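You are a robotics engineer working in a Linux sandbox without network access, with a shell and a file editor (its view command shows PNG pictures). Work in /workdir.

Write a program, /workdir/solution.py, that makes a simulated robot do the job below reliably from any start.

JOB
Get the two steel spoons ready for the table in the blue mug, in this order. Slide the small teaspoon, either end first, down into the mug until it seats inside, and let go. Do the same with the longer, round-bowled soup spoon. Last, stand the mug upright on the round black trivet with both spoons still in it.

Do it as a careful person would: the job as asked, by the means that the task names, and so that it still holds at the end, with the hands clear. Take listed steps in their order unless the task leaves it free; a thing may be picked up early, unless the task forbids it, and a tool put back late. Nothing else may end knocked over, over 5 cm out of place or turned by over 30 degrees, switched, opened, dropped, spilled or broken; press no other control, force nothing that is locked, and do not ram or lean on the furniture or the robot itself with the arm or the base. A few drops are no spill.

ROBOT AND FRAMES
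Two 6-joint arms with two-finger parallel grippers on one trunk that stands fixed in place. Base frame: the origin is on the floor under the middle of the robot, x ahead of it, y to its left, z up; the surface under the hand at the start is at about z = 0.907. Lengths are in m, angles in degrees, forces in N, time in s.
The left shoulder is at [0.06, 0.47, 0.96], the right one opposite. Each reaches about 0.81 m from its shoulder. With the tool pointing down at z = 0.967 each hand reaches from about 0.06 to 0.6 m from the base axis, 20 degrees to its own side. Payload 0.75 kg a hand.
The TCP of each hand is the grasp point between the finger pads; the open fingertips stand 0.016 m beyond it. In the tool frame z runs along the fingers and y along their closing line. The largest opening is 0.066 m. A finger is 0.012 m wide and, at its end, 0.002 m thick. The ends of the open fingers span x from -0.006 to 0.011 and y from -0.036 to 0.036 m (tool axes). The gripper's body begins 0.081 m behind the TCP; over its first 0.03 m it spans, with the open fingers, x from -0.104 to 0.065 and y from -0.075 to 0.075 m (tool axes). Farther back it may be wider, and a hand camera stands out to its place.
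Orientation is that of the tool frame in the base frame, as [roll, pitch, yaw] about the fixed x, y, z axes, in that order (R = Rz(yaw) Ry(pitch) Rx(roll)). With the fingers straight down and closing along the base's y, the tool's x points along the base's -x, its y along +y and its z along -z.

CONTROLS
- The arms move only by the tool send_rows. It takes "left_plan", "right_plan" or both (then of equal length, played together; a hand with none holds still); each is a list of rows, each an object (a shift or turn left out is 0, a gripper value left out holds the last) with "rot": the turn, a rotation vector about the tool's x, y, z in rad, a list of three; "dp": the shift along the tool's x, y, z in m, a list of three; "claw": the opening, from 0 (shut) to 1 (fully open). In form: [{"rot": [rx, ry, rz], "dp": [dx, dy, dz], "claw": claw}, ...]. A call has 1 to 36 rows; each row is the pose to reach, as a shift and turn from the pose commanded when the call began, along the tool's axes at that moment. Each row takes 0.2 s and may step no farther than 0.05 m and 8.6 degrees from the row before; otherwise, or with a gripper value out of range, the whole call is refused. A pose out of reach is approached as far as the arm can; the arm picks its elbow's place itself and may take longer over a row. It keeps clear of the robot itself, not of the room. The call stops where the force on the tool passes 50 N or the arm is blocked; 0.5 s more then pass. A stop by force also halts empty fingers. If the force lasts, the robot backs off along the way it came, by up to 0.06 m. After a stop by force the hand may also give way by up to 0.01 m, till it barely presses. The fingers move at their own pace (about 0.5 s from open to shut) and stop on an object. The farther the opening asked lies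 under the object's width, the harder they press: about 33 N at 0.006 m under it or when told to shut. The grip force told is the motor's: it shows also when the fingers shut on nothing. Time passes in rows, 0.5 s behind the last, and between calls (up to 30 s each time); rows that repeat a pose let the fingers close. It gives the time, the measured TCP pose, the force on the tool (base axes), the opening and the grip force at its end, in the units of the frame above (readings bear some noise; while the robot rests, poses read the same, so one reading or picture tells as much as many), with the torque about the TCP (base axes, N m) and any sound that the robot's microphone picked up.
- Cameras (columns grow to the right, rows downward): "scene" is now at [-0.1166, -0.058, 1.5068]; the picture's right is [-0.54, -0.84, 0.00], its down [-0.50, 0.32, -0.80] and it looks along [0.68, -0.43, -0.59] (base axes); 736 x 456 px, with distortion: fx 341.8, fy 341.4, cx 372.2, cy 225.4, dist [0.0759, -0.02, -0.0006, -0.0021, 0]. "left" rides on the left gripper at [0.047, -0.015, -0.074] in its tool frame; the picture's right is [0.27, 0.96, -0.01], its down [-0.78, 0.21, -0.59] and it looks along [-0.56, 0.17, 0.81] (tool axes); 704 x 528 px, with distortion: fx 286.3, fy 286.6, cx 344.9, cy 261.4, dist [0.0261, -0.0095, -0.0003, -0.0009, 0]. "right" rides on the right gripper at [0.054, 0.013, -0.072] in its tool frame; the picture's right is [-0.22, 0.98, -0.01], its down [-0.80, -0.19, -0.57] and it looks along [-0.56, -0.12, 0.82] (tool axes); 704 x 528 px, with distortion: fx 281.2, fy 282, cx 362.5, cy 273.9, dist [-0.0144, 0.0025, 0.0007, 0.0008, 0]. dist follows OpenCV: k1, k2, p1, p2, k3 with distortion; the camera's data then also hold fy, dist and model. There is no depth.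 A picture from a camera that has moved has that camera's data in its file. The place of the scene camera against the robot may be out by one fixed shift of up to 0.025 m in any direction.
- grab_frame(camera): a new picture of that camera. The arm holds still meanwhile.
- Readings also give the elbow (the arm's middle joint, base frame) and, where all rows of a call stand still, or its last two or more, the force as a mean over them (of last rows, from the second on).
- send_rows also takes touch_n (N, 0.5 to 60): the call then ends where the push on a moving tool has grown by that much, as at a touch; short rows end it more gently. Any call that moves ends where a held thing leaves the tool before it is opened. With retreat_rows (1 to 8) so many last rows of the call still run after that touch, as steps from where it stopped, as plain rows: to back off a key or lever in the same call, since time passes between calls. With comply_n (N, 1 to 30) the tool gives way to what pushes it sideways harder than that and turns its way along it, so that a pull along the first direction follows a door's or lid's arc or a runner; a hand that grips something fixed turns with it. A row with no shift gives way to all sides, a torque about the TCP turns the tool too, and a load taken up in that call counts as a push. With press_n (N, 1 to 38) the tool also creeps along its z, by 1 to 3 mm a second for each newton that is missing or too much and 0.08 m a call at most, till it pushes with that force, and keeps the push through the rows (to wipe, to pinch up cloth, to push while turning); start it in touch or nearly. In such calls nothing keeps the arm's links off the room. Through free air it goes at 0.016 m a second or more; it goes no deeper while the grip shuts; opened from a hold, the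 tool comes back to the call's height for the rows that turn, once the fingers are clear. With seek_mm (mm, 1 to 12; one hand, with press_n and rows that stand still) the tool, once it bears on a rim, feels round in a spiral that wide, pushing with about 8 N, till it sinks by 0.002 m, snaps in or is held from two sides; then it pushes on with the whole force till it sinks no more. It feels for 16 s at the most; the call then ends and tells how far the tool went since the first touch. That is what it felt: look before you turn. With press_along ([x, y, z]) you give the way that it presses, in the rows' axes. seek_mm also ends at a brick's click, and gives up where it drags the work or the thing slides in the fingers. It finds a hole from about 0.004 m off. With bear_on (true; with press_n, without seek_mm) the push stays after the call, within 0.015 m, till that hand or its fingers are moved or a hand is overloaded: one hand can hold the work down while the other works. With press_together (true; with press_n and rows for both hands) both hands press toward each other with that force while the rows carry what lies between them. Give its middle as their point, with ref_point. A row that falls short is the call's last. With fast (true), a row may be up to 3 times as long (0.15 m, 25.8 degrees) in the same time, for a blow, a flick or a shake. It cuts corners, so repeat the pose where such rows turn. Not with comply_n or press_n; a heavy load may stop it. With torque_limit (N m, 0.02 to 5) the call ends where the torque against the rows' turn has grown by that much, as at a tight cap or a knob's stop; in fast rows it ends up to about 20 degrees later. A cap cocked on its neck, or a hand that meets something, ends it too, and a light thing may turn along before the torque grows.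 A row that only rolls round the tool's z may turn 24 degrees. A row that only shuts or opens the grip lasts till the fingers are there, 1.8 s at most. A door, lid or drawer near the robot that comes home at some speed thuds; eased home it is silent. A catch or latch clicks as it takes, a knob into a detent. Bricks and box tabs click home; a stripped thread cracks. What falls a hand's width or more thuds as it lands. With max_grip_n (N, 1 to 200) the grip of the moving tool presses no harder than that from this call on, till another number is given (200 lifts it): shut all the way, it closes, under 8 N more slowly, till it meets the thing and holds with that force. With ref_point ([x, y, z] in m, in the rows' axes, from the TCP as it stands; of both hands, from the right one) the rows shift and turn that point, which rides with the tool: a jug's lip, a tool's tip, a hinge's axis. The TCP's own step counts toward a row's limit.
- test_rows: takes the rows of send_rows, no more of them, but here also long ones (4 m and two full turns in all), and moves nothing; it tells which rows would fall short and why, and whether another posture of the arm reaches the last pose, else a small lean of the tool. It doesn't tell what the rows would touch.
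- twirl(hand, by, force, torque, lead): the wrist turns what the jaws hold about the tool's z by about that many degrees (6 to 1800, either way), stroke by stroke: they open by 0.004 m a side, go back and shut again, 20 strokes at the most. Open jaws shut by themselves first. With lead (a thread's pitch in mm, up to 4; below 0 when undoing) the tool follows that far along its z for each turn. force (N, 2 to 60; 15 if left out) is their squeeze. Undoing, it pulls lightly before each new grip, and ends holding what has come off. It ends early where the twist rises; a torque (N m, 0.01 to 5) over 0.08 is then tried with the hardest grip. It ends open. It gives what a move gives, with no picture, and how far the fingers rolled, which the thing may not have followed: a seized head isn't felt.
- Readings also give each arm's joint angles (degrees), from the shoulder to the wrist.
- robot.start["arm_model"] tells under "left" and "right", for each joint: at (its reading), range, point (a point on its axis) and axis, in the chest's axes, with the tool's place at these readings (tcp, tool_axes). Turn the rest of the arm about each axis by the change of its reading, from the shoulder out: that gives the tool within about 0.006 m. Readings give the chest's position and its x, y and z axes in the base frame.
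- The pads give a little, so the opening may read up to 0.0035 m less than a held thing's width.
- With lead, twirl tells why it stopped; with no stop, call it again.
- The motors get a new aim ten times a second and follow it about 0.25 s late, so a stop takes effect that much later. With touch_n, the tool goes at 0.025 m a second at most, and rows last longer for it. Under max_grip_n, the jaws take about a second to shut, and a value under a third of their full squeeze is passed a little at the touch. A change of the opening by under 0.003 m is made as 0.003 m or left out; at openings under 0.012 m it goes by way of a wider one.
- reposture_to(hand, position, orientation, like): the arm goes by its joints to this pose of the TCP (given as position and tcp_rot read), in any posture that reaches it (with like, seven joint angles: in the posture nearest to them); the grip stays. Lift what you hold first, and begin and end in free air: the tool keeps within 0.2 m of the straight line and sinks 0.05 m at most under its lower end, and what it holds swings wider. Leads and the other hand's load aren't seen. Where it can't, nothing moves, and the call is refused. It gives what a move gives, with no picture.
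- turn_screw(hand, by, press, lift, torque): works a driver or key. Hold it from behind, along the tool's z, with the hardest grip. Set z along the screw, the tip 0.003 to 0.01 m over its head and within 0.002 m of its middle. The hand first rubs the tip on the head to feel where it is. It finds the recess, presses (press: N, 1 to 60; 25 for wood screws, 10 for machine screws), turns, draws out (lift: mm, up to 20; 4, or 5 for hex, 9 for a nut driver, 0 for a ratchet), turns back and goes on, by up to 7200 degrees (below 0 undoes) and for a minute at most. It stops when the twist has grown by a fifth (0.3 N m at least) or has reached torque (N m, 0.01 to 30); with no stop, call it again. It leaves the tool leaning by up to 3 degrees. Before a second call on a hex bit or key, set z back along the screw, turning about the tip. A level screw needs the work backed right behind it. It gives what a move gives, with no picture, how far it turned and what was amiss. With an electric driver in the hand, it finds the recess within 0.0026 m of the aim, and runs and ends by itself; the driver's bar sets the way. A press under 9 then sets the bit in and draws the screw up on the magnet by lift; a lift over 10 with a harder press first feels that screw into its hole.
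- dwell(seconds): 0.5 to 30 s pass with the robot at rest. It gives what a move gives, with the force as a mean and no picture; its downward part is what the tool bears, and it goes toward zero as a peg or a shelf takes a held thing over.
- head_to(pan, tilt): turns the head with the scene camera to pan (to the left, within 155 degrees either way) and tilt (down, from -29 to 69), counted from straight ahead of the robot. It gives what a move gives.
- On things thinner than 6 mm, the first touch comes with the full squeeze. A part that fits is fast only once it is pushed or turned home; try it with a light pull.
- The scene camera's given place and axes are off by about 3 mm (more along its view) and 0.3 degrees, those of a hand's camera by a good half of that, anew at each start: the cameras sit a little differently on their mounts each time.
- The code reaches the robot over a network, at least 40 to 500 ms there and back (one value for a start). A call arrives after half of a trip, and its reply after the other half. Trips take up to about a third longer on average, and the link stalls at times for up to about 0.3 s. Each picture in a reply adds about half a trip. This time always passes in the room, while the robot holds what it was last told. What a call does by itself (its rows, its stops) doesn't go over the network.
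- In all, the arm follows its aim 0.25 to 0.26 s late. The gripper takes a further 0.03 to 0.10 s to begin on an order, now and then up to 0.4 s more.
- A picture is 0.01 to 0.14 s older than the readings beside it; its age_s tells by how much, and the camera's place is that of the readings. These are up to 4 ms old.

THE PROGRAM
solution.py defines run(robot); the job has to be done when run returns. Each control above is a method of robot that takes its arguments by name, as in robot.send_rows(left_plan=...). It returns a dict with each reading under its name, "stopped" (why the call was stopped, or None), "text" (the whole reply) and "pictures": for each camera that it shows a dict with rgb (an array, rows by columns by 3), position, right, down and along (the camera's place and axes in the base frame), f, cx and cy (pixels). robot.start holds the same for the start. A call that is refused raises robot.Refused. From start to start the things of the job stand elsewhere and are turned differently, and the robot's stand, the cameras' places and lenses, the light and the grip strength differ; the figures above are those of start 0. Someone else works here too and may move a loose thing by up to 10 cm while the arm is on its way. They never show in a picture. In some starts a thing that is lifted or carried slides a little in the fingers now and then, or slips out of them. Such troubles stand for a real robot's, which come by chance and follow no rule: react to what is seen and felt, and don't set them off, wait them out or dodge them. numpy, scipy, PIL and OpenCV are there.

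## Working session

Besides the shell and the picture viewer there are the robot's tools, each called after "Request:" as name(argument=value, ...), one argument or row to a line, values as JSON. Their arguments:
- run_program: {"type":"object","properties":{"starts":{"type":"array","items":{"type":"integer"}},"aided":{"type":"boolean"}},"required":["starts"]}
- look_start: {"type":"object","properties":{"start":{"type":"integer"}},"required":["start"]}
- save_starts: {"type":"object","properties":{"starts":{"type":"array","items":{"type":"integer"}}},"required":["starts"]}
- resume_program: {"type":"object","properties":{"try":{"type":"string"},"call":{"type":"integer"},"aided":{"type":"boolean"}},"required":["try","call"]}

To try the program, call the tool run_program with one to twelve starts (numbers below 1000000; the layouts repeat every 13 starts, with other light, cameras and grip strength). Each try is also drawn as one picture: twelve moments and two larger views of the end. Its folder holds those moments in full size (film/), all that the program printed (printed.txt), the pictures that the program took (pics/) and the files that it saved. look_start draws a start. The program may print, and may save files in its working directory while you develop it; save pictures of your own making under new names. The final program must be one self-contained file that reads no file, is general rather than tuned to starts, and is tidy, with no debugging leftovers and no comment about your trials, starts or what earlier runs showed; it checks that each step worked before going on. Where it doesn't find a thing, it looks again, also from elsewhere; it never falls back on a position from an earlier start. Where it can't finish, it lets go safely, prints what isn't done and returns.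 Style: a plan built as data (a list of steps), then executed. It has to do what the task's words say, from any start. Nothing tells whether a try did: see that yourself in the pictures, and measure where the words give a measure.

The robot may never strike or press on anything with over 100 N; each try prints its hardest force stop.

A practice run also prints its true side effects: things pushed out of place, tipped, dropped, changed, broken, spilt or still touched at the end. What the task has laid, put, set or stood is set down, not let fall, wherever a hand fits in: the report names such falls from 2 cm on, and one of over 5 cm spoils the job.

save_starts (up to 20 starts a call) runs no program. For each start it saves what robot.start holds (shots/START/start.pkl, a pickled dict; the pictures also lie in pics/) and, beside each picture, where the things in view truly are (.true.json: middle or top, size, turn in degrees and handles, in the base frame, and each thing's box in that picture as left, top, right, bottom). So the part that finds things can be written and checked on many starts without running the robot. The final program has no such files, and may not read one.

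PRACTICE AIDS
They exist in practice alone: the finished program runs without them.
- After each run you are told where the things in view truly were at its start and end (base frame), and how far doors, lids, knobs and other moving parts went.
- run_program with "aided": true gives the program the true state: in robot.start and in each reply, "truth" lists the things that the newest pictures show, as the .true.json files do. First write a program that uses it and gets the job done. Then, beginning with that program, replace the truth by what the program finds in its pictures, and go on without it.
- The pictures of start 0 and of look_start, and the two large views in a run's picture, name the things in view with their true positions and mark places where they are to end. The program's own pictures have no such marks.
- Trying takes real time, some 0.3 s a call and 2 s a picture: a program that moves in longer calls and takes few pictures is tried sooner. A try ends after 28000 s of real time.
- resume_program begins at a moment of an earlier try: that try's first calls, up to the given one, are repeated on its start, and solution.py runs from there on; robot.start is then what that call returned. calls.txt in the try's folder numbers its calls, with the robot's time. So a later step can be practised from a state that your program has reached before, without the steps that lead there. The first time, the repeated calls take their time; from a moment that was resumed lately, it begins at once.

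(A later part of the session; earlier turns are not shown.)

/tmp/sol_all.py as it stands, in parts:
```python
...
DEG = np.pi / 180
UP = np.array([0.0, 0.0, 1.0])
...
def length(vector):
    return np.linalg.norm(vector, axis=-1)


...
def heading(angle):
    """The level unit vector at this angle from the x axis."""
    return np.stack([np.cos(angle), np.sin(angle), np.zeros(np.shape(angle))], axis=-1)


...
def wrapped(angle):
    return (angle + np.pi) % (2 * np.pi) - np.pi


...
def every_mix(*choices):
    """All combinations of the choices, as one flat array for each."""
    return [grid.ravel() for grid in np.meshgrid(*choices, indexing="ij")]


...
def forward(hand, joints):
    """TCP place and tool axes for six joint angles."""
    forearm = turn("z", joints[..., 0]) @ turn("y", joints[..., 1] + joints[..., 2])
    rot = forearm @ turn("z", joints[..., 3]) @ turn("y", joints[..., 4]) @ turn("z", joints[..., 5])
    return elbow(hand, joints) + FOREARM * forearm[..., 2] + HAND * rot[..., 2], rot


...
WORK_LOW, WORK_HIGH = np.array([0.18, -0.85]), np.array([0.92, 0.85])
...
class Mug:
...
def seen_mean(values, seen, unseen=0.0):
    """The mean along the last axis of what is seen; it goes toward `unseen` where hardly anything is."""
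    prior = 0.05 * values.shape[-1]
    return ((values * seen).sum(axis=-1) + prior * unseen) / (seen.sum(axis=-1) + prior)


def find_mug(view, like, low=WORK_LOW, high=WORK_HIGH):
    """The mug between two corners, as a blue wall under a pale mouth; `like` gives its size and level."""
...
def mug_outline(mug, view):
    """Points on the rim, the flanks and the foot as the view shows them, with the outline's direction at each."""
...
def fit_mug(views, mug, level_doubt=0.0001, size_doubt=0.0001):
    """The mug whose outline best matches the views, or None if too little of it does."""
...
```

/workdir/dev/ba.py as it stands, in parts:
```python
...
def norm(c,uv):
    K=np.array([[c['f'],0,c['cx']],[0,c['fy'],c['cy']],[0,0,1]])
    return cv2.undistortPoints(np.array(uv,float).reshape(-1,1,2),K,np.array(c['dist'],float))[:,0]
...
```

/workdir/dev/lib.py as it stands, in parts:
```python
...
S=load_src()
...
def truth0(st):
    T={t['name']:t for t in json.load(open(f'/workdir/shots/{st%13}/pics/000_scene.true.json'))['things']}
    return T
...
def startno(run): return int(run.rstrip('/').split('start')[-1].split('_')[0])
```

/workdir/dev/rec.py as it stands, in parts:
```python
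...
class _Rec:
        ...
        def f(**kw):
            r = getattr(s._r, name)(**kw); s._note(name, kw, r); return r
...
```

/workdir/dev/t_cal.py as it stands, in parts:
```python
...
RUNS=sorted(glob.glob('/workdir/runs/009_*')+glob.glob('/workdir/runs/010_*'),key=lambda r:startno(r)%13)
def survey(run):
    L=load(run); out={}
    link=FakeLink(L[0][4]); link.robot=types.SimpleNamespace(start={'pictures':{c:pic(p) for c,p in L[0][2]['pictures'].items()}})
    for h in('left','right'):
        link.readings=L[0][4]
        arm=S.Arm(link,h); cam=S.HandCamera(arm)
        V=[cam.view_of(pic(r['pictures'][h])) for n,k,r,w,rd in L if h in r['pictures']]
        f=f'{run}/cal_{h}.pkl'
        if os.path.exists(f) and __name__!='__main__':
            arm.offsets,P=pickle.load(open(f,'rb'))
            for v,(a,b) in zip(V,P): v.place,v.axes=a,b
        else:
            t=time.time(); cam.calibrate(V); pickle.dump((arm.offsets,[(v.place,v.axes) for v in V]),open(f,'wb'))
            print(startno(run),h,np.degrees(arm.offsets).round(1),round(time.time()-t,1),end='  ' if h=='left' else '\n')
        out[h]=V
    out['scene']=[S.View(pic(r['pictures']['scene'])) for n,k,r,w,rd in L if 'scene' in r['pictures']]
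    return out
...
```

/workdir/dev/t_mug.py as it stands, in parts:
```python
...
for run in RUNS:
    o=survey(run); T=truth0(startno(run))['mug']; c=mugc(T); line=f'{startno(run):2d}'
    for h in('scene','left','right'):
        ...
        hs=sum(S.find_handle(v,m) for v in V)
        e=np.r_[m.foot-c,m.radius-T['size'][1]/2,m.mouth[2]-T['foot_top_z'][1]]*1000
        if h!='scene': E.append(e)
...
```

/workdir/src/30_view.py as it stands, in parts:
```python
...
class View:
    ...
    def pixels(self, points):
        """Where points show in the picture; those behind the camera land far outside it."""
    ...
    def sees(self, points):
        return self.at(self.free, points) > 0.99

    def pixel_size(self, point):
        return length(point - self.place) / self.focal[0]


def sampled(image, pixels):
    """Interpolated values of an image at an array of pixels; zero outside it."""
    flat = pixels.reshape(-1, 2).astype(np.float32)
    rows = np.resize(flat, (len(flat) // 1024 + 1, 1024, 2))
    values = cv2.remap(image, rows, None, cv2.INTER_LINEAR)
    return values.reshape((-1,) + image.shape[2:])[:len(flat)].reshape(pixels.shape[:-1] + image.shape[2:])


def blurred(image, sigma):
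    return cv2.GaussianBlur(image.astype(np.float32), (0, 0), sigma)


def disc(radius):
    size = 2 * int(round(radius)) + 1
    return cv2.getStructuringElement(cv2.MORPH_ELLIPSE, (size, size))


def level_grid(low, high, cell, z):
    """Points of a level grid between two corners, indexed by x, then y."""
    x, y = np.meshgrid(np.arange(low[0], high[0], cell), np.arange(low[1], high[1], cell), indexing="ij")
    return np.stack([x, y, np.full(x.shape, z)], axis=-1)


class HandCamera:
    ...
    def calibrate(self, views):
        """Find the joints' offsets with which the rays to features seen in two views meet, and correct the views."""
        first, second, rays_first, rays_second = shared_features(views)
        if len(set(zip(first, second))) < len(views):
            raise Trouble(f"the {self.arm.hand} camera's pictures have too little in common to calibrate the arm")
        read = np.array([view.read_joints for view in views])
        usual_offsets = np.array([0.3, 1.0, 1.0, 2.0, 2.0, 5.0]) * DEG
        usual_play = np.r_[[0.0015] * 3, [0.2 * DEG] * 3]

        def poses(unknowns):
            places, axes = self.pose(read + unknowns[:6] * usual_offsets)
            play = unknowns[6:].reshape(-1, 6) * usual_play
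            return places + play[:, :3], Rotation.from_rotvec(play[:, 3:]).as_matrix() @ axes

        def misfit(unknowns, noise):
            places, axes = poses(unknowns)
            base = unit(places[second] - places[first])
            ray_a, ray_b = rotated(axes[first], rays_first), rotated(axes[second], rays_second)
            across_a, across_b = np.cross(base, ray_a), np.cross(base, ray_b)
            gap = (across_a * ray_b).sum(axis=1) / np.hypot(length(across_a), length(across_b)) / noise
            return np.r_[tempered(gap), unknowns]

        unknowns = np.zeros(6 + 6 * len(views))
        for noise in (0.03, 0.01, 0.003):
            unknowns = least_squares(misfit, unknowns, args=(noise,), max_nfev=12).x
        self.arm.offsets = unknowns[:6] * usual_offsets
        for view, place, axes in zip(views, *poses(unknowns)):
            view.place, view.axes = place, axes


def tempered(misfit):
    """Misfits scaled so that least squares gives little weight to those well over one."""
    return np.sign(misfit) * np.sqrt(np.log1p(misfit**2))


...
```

View /workdir/dev/m.png

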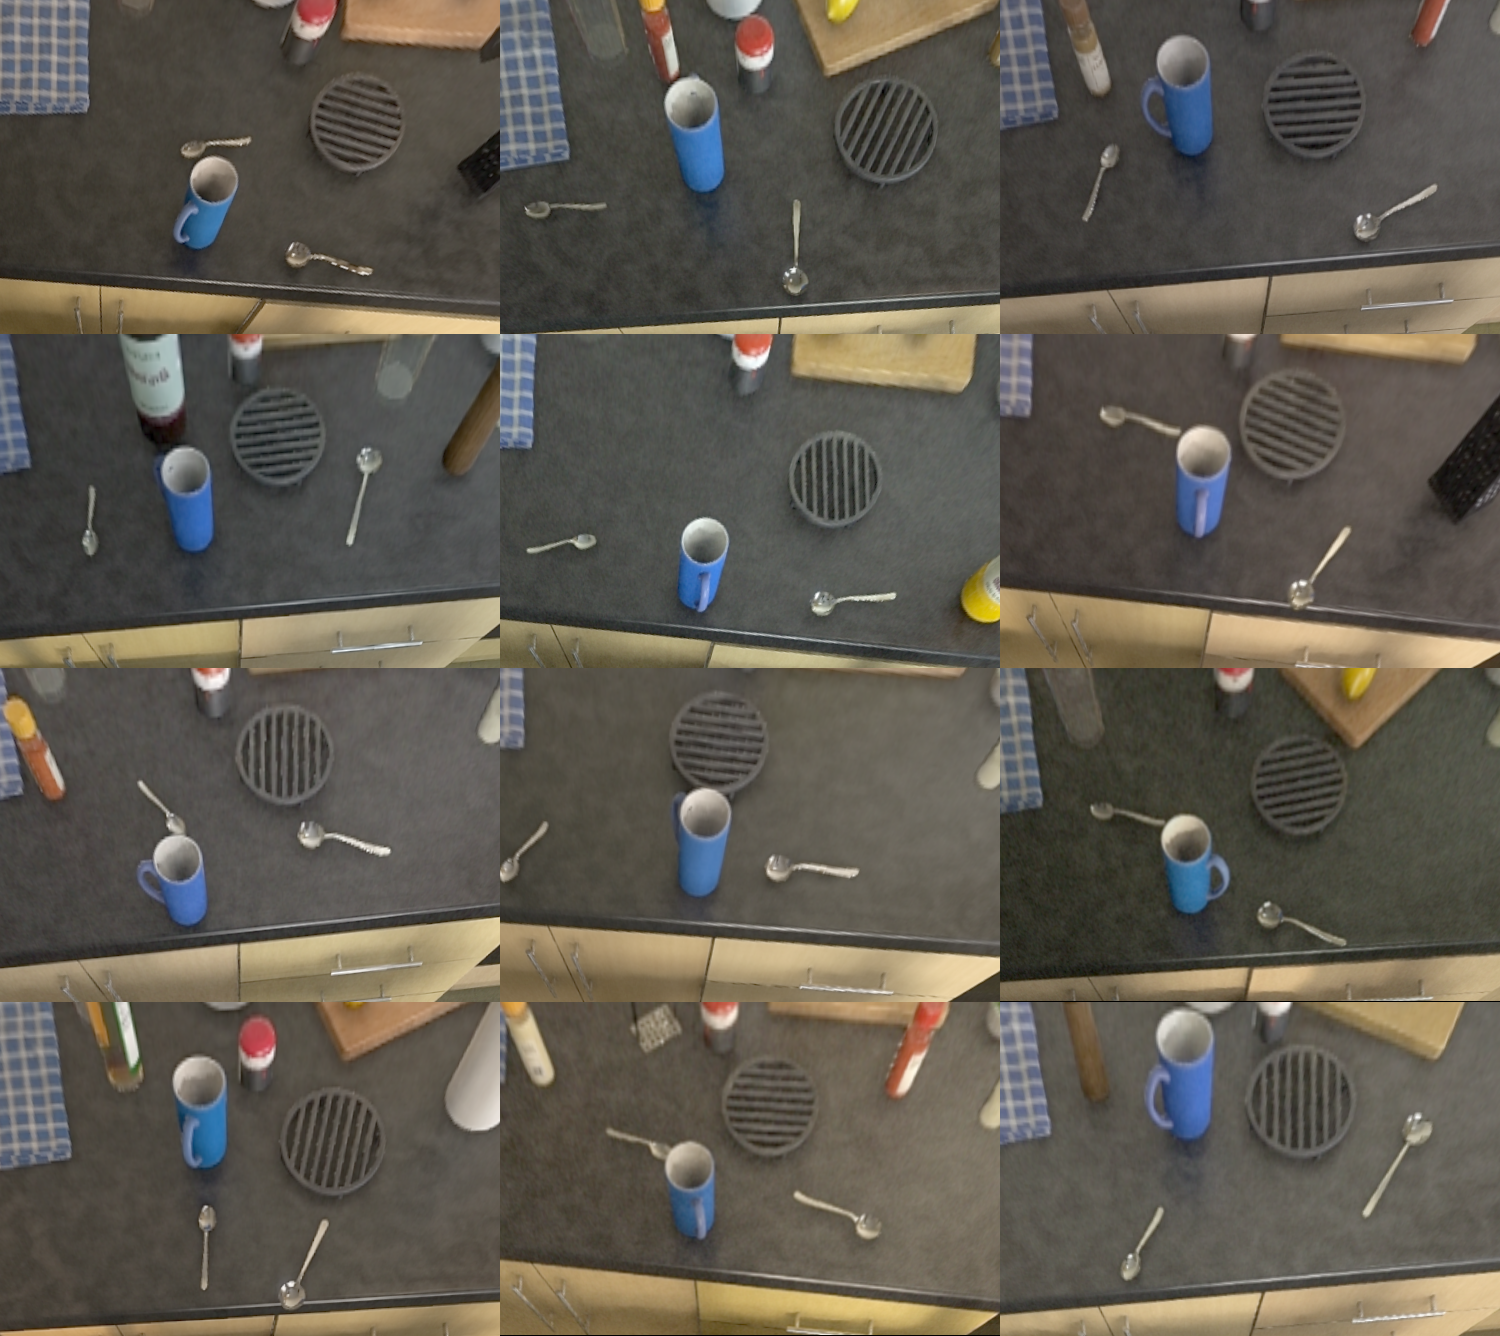

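```bash
cd /workdir && python3 - <<'EOF'
import re
s=open('src/30_view.py').read()
s=s.replace("np.array([0.3, 1.0, 1.0, 2.0, 2.0, 5.0])","np.array([1.0, 1.0, 1.0, 3.0, 2.0, 4.0])")
s=s.replace("""            return np.r_[tempered(gap), unknowns]
""","""            tcp_error = forward(self.arm.hand, read + unknowns[:6] * usual_offsets)[0] - read_places
            return np.r_[tempered(gap), unknowns, tcp_error.mean(axis=0) / 0.003]
""")
s=s.replace("""        usual_offsets = np""","""        read_places = forward(self.arm.hand, read)[0]
        usual_offsets = np""")
open('src/30_view.py','w').write(s)
EOF
cat > src/50_flat.py <<'EOF'
# ---------------------------------------------------------------------------------------------- finding flat things

class TopView:
    """A view redrawn from straight above on a level plane, as the logarithm of its brightness."""

    def __init__(self, view, low, high, cell, z):
        self.eye, self.low, self.cell, self.z = view.place, low, cell, z
        self.points = level_grid(low, high, cell, z)
        fineness = cell / view.pixel_size(self.points.mean(axis=(0, 1)))
        self.seen = view.sees(self.points).astype(np.float32)
        self.light = np.log(view.at(blurred(view.grey, max(0.5 * fineness, 0.4)), self.points) + 8)

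    def at(self, image, points):
        on_plane = self.eye + (points - self.eye) * (self.z - self.eye[2]) / (points[..., 2:] - self.eye[2])
        return sampled(image, ((on_plane[..., :2] - self.low) / self.cell)[..., ::-1])

    def smoothed(self, image, weight, width):
        return blurred(image * weight, width / self.cell) / (blurred(weight, width / self.cell) + 1e-6)

    def gleam(self):
        """From 0 to 1: how much brighter each spot is than the counter around it."""
        even = np.where(self.seen > 0, self.smoothed(self.light, self.seen, 0.004), 9).astype(np.float32)
        floor = cv2.morphologyEx(even, cv2.MORPH_OPEN, disc(0.033 / self.cell))
        counter = self.smoothed(self.light, self.seen * (even < floor + 0.3), 0.015)
        return (np.clip((self.light - np.maximum(counter, floor) - 0.1) / 0.45, 0, 1) * self.seen).astype(np.float32)


def peaks(score, spacing, count):
    """Indices of the highest local maxima of a map."""
    rows, columns = np.nonzero((score == ndimage.maximum_filter(score, spacing)) & (score > 0))
    order = np.argsort(-score[rows, columns])[:count]
    return rows[order], columns[order]


def climbed(score, start, steps, rounds=14):
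    """The parameters near `start` with the highest score, by a narrowing random search. `score` takes many at once."""
    chance = np.random.default_rng(0)
    best, top = np.array(start, float), -np.inf
    for shrink in np.geomspace(1, 0.08, rounds):
        trials = np.vstack([best, best + shrink * np.array(steps) * chance.standard_normal((60, len(best)))])
        scores = score(trials)
        best, top = trials[scores.argmax()], scores.max()
    return best, top


@dataclass(frozen=True)
class SpoonKind:
    """A spoon's usual length, and its bowl's length and width as shares of that."""
    name: str
    usual_length: float
    bowl_length: float
    bowl_width: float

    @staticmethod
    def rise(back):
        """Height of the lying spoon's upper face `back` from its tip, both as shares of its length."""
        return np.interp(back, [0, 0.28, 0.4, 0.5, 0.62, 1], [0.05, 0.055, 0.095, 0.104, 0.09, 0.017])

    def bowl(self, grown):
        """Points round the bowl, `grown` out from its edge, as (back, aside) in shares of the length."""
        angle = np.linspace(0.55, 2 * np.pi - 0.55, 20)
        return np.column_stack([self.bowl_length / 2 + (self.bowl_length / 2 + grown) * np.cos(angle),
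                                (self.bowl_width / 2 + grown) * np.sin(angle)])

    def handle(self, side, grown=0.0):
        """Points along the handle: `side` is 0 in its middle and -1 or 1 on its edges."""
        back = np.linspace(self.bowl_length + 0.06, 0.96, 21)
        return np.column_stack([back, side * (np.interp(back, [0.4, 0.9], [0.015, 0.038]) + grown)])


TEASPOON = SpoonKind("teaspoon", 0.139, 0.31, 0.205)
SOUP_SPOON = SpoonKind("soup spoon", 0.177, 0.265, 0.254)


@dataclass
class Spoon:
    """A lying spoon: `tip` is on the surface under the bowl's end, and `yaw` points from the handle to the bowl."""
    kind: SpoonKind
    tip: np.ndarray
    yaw: float
    length: float
    likeness: float = 0.0

    def under(self, back):
        return self.tip - back * heading(self.yaw)


def spoon_likeness(top, gleam, kind, poses, level):
    """How well spoons at these poses (x and y of the bowl's middle, yaw, length) match what gleams; 1 at best."""
    x, y, yaw, size = poses.T[:, :, None]

    def lit(shape, unseen, parts=1):
        back, aside = np.asarray(shape).T
        points = np.stack([x, y, level + 0 * x], axis=-1) + size[..., None] * (
            (kind.bowl_length / 2 - back)[:, None] * heading(yaw) + aside[:, None] * heading(yaw + np.pi / 2)
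            + kind.rise(back)[:, None] * UP)
        points = points.reshape(len(poses), parts, -1, 3)
        return seen_mean(top.at(gleam, points), top.at(top.seen, points) > 0.99, unseen)

    stem = (lit(kind.handle(-0.5), 0.4, 3) + lit(kind.handle(0.5), 0.4, 3)) / 2 - np.maximum(
        lit(kind.handle(-1, 0.025), 0.1, 3), lit(kind.handle(1, 0.025), 0.1, 3))
    bowl = lit(np.vstack([kind.bowl(-0.012), kind.bowl(-0.04)]), 0.2) - lit(np.vstack([kind.bowl(0.02), kind.bowl(0.05)]), 0.1)
    end = lit([(0.96, 0), (0.975, 0), (0.99, 0)], 0.5) - lit([(1.015, 0), (1.03, 0), (1.05, 0)], 0.1)
    parts = np.hstack([stem, bowl])
    return 0.35 * stem.mean(axis=1) + 0.35 * bowl[:, 0] + 0.1 * end[:, 0] + 0.2 * parts.min(axis=1)


def find_spoons(view, level, low=WORK_LOW, high=WORK_HIGH, cell=0.0018):
    """The spoons that lie between two corners, by kind."""
    top = TopView(view, low, high, cell, level + 0.009)
    gleam = top.gleam()
    blobs = (top.smoothed(gleam, top.seen, 0.009) - top.smoothed(gleam, top.seen, 0.025)) * top.seen
    bowls = top.points[peaks(blobs - 0.05, int(0.02 / cell), 120)]
    found = []
    for kind in (TEASPOON, SOUP_SPOON) if len(bowls) else ():
        def likeness(poses):
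            odd_size = np.maximum(abs(poses[:, 3] / kind.usual_length - 1) - 0.1, 0)
            return spoon_likeness(top, gleam, kind, poses, level) - 3 * odd_size

        which, yaws = every_mix(np.arange(len(bowls)), np.arange(120) * 3 * DEG)
        poses = np.column_stack([bowls[which, :2], yaws, np.full(len(yaws), kind.usual_length)])
        scores = likeness(poses).reshape(len(bowls), -1)
        for k in np.argsort(-scores.max(axis=1))[:6]:
            (x, y, yaw, size), score = climbed(likeness, poses[k * 120 + scores[k].argmax()], [0.004, 0.004, 0.05, 0.01], 20)
            tip = np.array([x, y, level]) + size * kind.bowl_length / 2 * heading(yaw)
            found.append(Spoon(kind, tip, wrapped(yaw), size, score))
    spoons = {}
    for spoon in sorted(found, key=lambda spoon: -spoon.likeness):
        taken = any(length(spoon.under(spoon.length / 2) - other.under(other.length / 2)) < 0.04
                    and abs(np.sin(spoon.yaw - other.yaw)) < 0.3 for other in spoons.values())
        if spoon.likeness > 0.4 and not taken:
            spoons.setdefault(spoon.kind, spoon)
    return spoons


@dataclass
class Trivet:
    top: np.ndarray
    radius: float
    likeness: float = 0.0

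    HEIGHT = 0.018


def trivet_pattern(radius, yaw, cell):
    """A ring with seven bars from above: iron light, gaps dark."""
    half = int(1.15 * radius / cell)
    x, y = np.mgrid[-half:half + 1, -half:half + 1] * cell
    out = np.hypot(x, y) / radius
    bars = np.cos(2 * np.pi * (x * np.cos(yaw) + y * np.sin(yaw)) / (PITCH * radius))
    return blurred(np.where(out < 0.89, bars - 0.3, 0.6 * (out < 1)), 0.7)

PITCH = 0.225

def find_trivet(view, level, low=WORK_LOW, high=WORK_HIGH):
    """The trivet between two corners."""
    top = TopView(view, low - 0.11, high + 0.11, 0.0025, level + Trivet.HEIGHT)
    if top.seen.sum() < 1000:
        return None
    pale = top.light > np.percentile(top.light[top.seen > 0], 35) + 0.8
    dark = top.seen * (cv2.dilate(pale.astype(np.uint8), disc(3)) == 0)
    relief = (np.clip(top.light - top.smoothed(top.light, dark, 0.025), -0.25, 0.25) * dark).astype(np.float32)
    best = Trivet(None, 0.0)
    for radius in np.arange(0.076, 0.106, 0.003):
        area = np.ones_like(trivet_pattern(radius, 0, top.cell))
        strength = np.sqrt(np.maximum(cv2.matchTemplate(relief**2, area, cv2.TM_CCORR), 0) + 0.002 * area.size)
        for yaw in np.arange(36) * 5 * DEG:
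            pattern = trivet_pattern(radius, yaw, top.cell)
            score = cv2.matchTemplate(relief, pattern / np.linalg.norm(pattern), cv2.TM_CCORR) / strength
            if score.max() > best.likeness:
                row, column = np.array(np.unravel_index(score.argmax(), score.shape)) + len(pattern) // 2
                best = Trivet(top.points[row, column], radius, score.max())
    return best if best.likeness > 0.35 else None


EOF
cat > dev/t_flat.py <<'EOF'
from t_cal import *
def hide(v,m):
    cv2.fillConvexPoly(v.free,cv2.convexHull(v.pixels(S.mug_outline(S.replace(m,radius=m.radius+0.004),v)[0]).astype(np.int32)),0)
def sperr(s,t):
    y=np.radians(t['yaw']); e=(s.under(s.length/2)-t['centre'])[:2]
    return np.linalg.norm(e)*1000,np.degrees(S.wrapped(s.yaw-y)),(s.length-t['size'][0])*1000
if __name__=='__main__':
  for run in RUNS:
    o=survey(run); T=truth0(startno(run)); z=T['mug']['foot_top_z'][0]; line=f'{startno(run):2d}'
    for v in (o['scene'][1],o['left'][-1],o['right'][-1]):
        t=time.time()
        m=S.find_mug(v,S.Mug(np.array([0,0,z])))
        m=m and S.fit_mug([v],m,1e-4,0.008)
        if m: hide(v,m)
        sp=S.find_spoons(v,z); tr=S.find_trivet(v,z); line+=' |'
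        for k in (S.TEASPOON,S.SOUP_SPOON):
            line+=' %.2f(%3.0f %4.0f %3.0f)'%(sp[k].likeness,*sperr(sp[k],T[k.name])) if k in sp else ' '*19
        line+=' T%.2f(%3.0f %2.0f)'%(tr.likeness,np.linalg.norm((tr.top-T['trivet']['centre'])[:2])*1000,(tr.radius-T['trivet']['size'][0]/2)*1000) if tr else ' '*14
    print(line,round(time.time()-t,1))
EOF
cd dev && python3 t_cal.py >/dev/null; python3 t_mug.py | tail -1; python3 t_flat.py
```

```text
[-2.106 -0.583 -0.644  0.496  0.269] [4.289 3.153 3.776 0.512 3.278]
13 | 0.51(685  172   1) 0.65(  9   -5  -9) T0.71(  7 -1) | 0.48(294  -16  12) 0.42(779   93 -11)               | 0.66( 12   -2  -1) 0.45(566  100  24) T0.73( 12 -1) 1.9
 1 | 0.78( 22   -3  -2) 0.89( 18    1  -8) T0.78( 22 -1) | 0.56(580  176   8) 0.44(564  -41  -0) T0.42( 18 -1) | 0.49(555 -128   9) 0.74( 16   -5 -17) T0.73(  9 -1) 1.9
 2 | 0.84( 18    4   1) 0.80( 22   -2  -9) T0.72( 19  2) | 0.92(  4   -0   3)                    T0.57(  8  2) | 0.42(955 -111  10) 0.92(  2   -3   1) T0.73(  6 -1) 1.8
16 | 0.75( 23   -1  -3) 0.89( 22   -1   5) T0.65( 28 -2) | 0.91(  3    2  -6) 0.43(521 -175  15) T0.66( 10 -2) | 0.44(474   36  -9) 0.89(  9    3   2) T0.63( 16 -2) 1.7
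 4 | 0.77( 15    4  -2) 0.80( 12   -3  -4) T0.76( 11  2) | 0.87(  6    3   2) 0.44(678   11  31)               | 0.43(162  -72   2) 0.59(223   82  22) T0.74(  3  2) 1.8
 5 | 0.47( 14   -4   2) 0.83( 10   -1  -6) T0.68( 15 -1) | 0.48(453  179 -18) 0.40(589  -12  -2) T0.38(  9 -4) | 0.76( 14   -3   5) 0.49(321  122  -3) T0.67( 15 -4) 1.8
 6 | 0.74( 16    2   2) 0.63( 22   -4  -1) T0.77( 16 -0) | 0.70(  0    4  -3)                    T0.79(  6 -0) | 0.42(705  -65  16) 0.86(  6   -3   9) T0.74(  9 -0) 1.7
 7 | 0.66(887  120   7) 0.67(  4   -4  -8) T0.72( 11  1) | 0.87(  2   -0  -1)                    T0.49(  2  1) | 0.41(613  -53  -9) 0.92(  4   -2   3) T0.70(  5  1) 1.7
 8 | 0.65( 19   -5  16) 0.74( 19   -4  -3) T0.66( 21 -1) | 0.49(  4   -3   2) 0.46(628   26  22) T0.60(  7 -1) | 0.58(421  165   2) 0.93(  7   -0   8) T0.68(  4  2) 1.8
 9 | 0.93( 19    2   5) 0.86( 18   -1  -5) T0.75( 18 -1) | 0.76(  4   -2  -5) 0.46(611  153  -8) T0.54(  8 -1) | 0.80( 10    5  -3) 0.83(  2   -4  -3) T0.72(  7  2) 1.8
10 | 0.59( 19    3   6) 0.45(813  -31  -9) T0.67( 19 -1) | 0.63(  7    4  -5) 0.41(623  -56  18) T0.37( 12 -4) | 0.43(234   18  19) 0.92(  3    0  -4) T0.70(  9 -1) 1.9
11 | 0.84( 12   -2  -5) 0.40(785  132   3) T0.76( 12  0) | 0.70(  4    4 -11) 0.46(330  -55   4)               | 0.76(  4   -5  -8) 0.84(  5    3  -3) T0.78(  4  0) 1.8
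12 | 0.43(892  -56  21) 0.70( 23    5  -2) T0.71( 22 -1) | 0.68(  8   -1  -2) 0.41(852  -99  13) T0.74(  7 -1) | 0.45(500  -40  -1) 0.90(  6    3  -7) T0.66(  6 -1) 1.8
```

```bash
cd /workdir && ls -la . src dev && cat src/00_head.py src/10_kin.py src/20_arm.py
```

```text
.:
total 44
drwxr-xr-x  8 agent agent  4096 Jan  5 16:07 .
drwxr-xr-x 22 root  root   4096 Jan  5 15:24 ..
drwxr-xr-x  2 agent agent  4096 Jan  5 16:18 dev
drwxr-xr-x  2 agent agent  4096 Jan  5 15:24 pics
drwxr-xr-x 28 agent agent  4096 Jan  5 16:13 runs
drwxr-xr-x 28 agent agent  4096 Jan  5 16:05 shots
-rw-r--r--  1 agent agent 10652 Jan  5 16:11 solution.py
drwxr-xr-x  2 agent agent  4096 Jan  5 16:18 src
drwxr-xr-x  3 agent agent  4096 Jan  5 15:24 start0

dev:
total 11120
drwxr-xr-x 2 agent agent    4096 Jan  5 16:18 .
drwxr-xr-x 8 agent agent    4096 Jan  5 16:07 ..
-rw-r--r-- 1 agent agent    4490 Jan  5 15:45 ba.py
-rw-r--r-- 1 agent agent     790 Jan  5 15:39 chk.py
-rw-r--r-- 1 agent agent    1297 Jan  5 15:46 chk2.py
-rw-r--r-- 1 agent agent    1474 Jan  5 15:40 exp1.py
-rw-r--r-- 1 agent agent     821 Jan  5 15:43 exp2.py
-rw-r--r-- 1 agent agent    1843 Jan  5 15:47 exp3.py
-rw-r--r-- 1 agent agent    1459 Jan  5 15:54 exp4.py
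-rw-r--r-- 1 agent agent    1602 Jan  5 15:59 exp5.py
-rw-r--r-- 1 agent agent    1448 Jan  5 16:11 exp6.py
-rw-r--r-- 1 agent agent    1593 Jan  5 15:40 exp_base.py
-rw-r--r-- 1 agent agent    1535 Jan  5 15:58 fit2.py
-rw-r--r-- 1 agent agent    2070 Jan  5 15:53 fit3.py
-rw-r--r-- 1 agent agent    1545 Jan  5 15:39 kin.py
-rw-r--r-- 1 agent agent    1431 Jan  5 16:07 lib.py
-rw-r--r-- 1 agent agent 2577585 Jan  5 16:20 m.png
-rw-r--r-- 1 agent agent 2920346 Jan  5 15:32 m0.png
-rw-r--r-- 1 agent agent 2980542 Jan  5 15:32 m1.png
-rw-r--r-- 1 agent agent 2812443 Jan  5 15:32 m2.png
-rw-r--r-- 1 agent agent     817 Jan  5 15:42 mont.py
-rw-r--r-- 1 agent agent    1491 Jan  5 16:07 rec.py
-rw-r--r-- 1 agent agent    1595 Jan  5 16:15 t_cal.py
-rw-r--r-- 1 agent agent    1107 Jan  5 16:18 t_flat.py
-rw-r--r-- 1 agent agent    1265 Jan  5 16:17 t_mug.py

src:
total 48
drwxr-xr-x 2 agent agent 4096 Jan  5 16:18 .
drwxr-xr-x 8 agent agent 4096 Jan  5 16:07 ..
-rw-r--r-- 1 agent agent  591 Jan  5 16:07 00_head.py
-rw-r--r-- 1 agent agent 3402 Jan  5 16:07 10_kin.py
-rw-r--r-- 1 agent agent 3720 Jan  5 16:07 20_arm.py
-rw-r--r-- 1 agent agent 8073 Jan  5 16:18 30_view.py
-rw-r--r-- 1 agent agent 5874 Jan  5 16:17 40_mug.py
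-rw-r--r-- 1 agent agent 8474 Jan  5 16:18 50_flat.py
"""Put the teaspoon, then the soup spoon, into the blue mug and stand the mug on the trivet.

Lengths are in metres and angles in radians; places are in the base frame unless a name says otherwise.
"""
from dataclasses import dataclass, field, replace
from itertools import combinations

import cv2
import numpy as np
from scipy import ndimage
from scipy.optimize import least_squares, minimize
from scipy.spatial.transform import Rotation

DEG = np.pi / 180
UP = np.array([0.0, 0.0, 1.0])


class Trouble(Exception):
    """A step did not work; the message says what was seen or felt."""


# ---------------------------------------------------------------------------------------------- geometry

SIDE = {"left": 1.0, "right": -1.0}
UPPER_ARM, ELBOW_SET = np.hypot(0.06, 0.3), np.arctan2(0.06, 0.3)
FOREARM, HAND, FINGERTIP = 0.3, 0.2, 0.016
FULL_OPENING = 0.066
JOINT_MIN = np.array([-100, -95, 24, -165, 10, -170]) * DEG
JOINT_MAX = np.array([100, 67, 160, 165, 123, 170]) * DEG


def turn(axis, angle):
    """Rotation matrices about the x, y or z axis, for one angle or an array of them."""
    angle = np.asarray(angle, float)
    k = "xyz".index(axis)
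    i, j = (k + 1) % 3, (k + 2) % 3
    matrix = np.zeros(angle.shape + (3, 3))
    matrix[..., k, k] = 1
    matrix[..., i, i] = matrix[..., j, j] = np.cos(angle)
    matrix[..., j, i] = np.sin(angle)
    matrix[..., i, j] = -np.sin(angle)
    return matrix


def inverse(rot):
    return np.swapaxes(rot, -1, -2)


def rotated(rot, vector):
    return (rot @ np.asarray(vector, float)[..., None])[..., 0]


def length(vector):
    return np.linalg.norm(vector, axis=-1)


def unit(vector):
    return vector / np.maximum(length(vector), 1e-9)[..., None]


def heading(angle):
    """The level unit vector at this angle from the x axis."""
    return np.stack([np.cos(angle), np.sin(angle), np.zeros(np.shape(angle))], axis=-1)


def bearing(vector):
    return np.arctan2(vector[..., 1], vector[..., 0])


def wrapped(angle):
    return (angle + np.pi) % (2 * np.pi) - np.pi


def angle_between(rot_a, rot_b):
    return np.arccos(np.clip(((rot_a * rot_b).sum(axis=(-1, -2)) - 1) / 2, -1, 1))


def at_height(point, z):
    return np.array([point[0], point[1], z])


def every_mix(*choices):
    """All combinations of the choices, as one flat array for each."""
    return [grid.ravel() for grid in np.meshgrid(*choices, indexing="ij")]


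def tool_axes(azimuth, tilt, roll=0.0):
    """The tool pointing `tilt` away from straight down, toward `azimuth`, rolled about its own z."""
    return turn("z", azimuth) @ turn("y", np.pi - tilt) @ turn("z", roll)


def shoulder(hand):
    return np.array([0.06, 0.47 * SIDE[hand], 0.96])


def elbow(hand, joints):
    return shoulder(hand) + UPPER_ARM * (turn("z", joints[..., 0]) @ turn("y", joints[..., 1] + ELBOW_SET))[..., 2]


def forward(hand, joints):
    """TCP place and tool axes for six joint angles."""
    forearm = turn("z", joints[..., 0]) @ turn("y", joints[..., 1] + joints[..., 2])
    rot = forearm @ turn("z", joints[..., 3]) @ turn("y", joints[..., 4]) @ turn("z", joints[..., 5])
    return elbow(hand, joints) + FOREARM * forearm[..., 2] + HAND * rot[..., 2], rot


def backward(hand, place, rot):
    """Joint angles for a pose, elbow up and wrist bent down. Out of reach, the elbow comes out straight."""
    wrist = place - HAND * rot[..., 2] - shoulder(hand)
    span = np.clip(length(wrist), 0.05, UPPER_ARM + FOREARM - 1e-6)
    lean = np.arctan2(length(wrist[..., :2]), wrist[..., 2])
    upper = lean - np.arccos((UPPER_ARM**2 + span**2 - FOREARM**2) / (2 * UPPER_ARM * span)) - ELBOW_SET
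    lower = lean + np.arccos((FOREARM**2 + span**2 - UPPER_ARM**2) / (2 * FOREARM * span))
    rest = inverse(turn("z", bearing(wrist)) @ turn("y", lower)) @ rot
    return np.stack([bearing(wrist), upper, lower - upper, bearing(rest[..., 2]),
                     np.arccos(np.clip(rest[..., 2, 2], -1, 1)), np.arctan2(rest[..., 2, 1], -rest[..., 2, 0])], axis=-1)


# ---------------------------------------------------------------------------------------------- moving an arm

class Link:
    """The robot together with its newest readings."""

    def __init__(self, robot):
        self.robot = robot
        self.readings = dict(robot.start)

    def call(self, control, **arguments):
        reply = getattr(self.robot, control)(**arguments)
        self.readings.update(reply)
        return reply


class Arm:
    """One arm, moved by true poses: the readings are corrected by the joints' offsets."""

    def __init__(self, link, hand):
        self.link, self.hand = link, hand
        self.offsets = np.zeros(6)
        self.commanded_rot = self.read_pose()[1]

    def read_pose(self):
        readings = self.link.readings
        rot = Rotation.from_euler("xyz", readings[self.hand + "_tcp_rot"], degrees=True).as_matrix()
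        return np.array(readings[self.hand + "_position"], float), rot

    @property
    def joints(self):
        return backward(self.hand, *self.read_pose()) + self.offsets

    @property
    def pose(self):
        return forward(self.hand, self.joints)

    @property
    def opening(self):
        return self.link.readings[self.hand + "_grip_width"]

    def send(self, rows, **options):
        return self.link.call("send_rows", **{self.hand + "_plan": rows}, **options)["stopped"]

    def follow(self, path, speed=0.15):
        """Follow a dense path of joint angles, easing in and out. The arm's present sag is kept made up for."""
        places, rots = forward(self.hand, path - self.offsets)
        effort = np.maximum(length(np.diff(places, axis=0)) / (0.2 * speed),
                            angle_between(rots[:-1], rots[1:]) / min(7.5 * DEG, speed))
        effort = np.r_[0, np.cumsum(effort + 1e-9)]
        count = int(np.ceil(1.5 * effort[-1]))
        share = np.arange(1, count + 1) / count
        marks = effort[-1] * share**2 * (3 - 2 * share)
        stations = np.stack([np.interp(marks, effort, joint) for joint in path.T], axis=-1)
        place, sag = places[0], self.commanded_rot @ rots[0].T
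        places, rots = forward(self.hand, stations - self.offsets)
        for part in np.array_split(np.arange(count), int(np.ceil(count / 36))):
            axes = self.commanded_rot
            shifts = (places[part] - place) @ axes
            turns = Rotation.from_matrix(axes.T @ sag @ rots[part]).as_rotvec()
            stopped = self.send([{"dp": dp.tolist(), "rot": rv.tolist()} for dp, rv in zip(shifts, turns)])
            place, self.commanded_rot = places[part[-1]], sag @ rots[part[-1]]
            if stopped or angle_between(self.commanded_rot, self.read_pose()[1]) > 12 * DEG:
                self.commanded_rot = self.read_pose()[1]
            if stopped:
                raise Trouble(stopped)

    def slide(self, place, rot=None, speed=0.08):
        """Go to a pose along a straight line."""
        here, axes = self.pose
        swing = Rotation.from_matrix(np.eye(3) if rot is None else rot @ axes.T).as_rotvec()
        share = np.linspace(0, 1, 21)[:, None]
        rots = Rotation.from_rotvec(share * swing).as_matrix() @ axes
        self.follow(backward(self.hand, here + share * (place - here), rots), speed)

    def settle(self, place, rot, within=0.002, speed=0.08, tries=5):
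        """Go to a pose and correct what the soft joints leave over."""
        for _ in range(tries):
            here, axes = self.pose
            if length(here - place) < within and angle_between(axes, rot) < within / 0.15:
                return
            self.slide(place, rot, speed)

    def set_jaws(self, opening):
        self.send([{"claw": float(min(opening / FULL_OPENING, 1.0))}] * 3)
```

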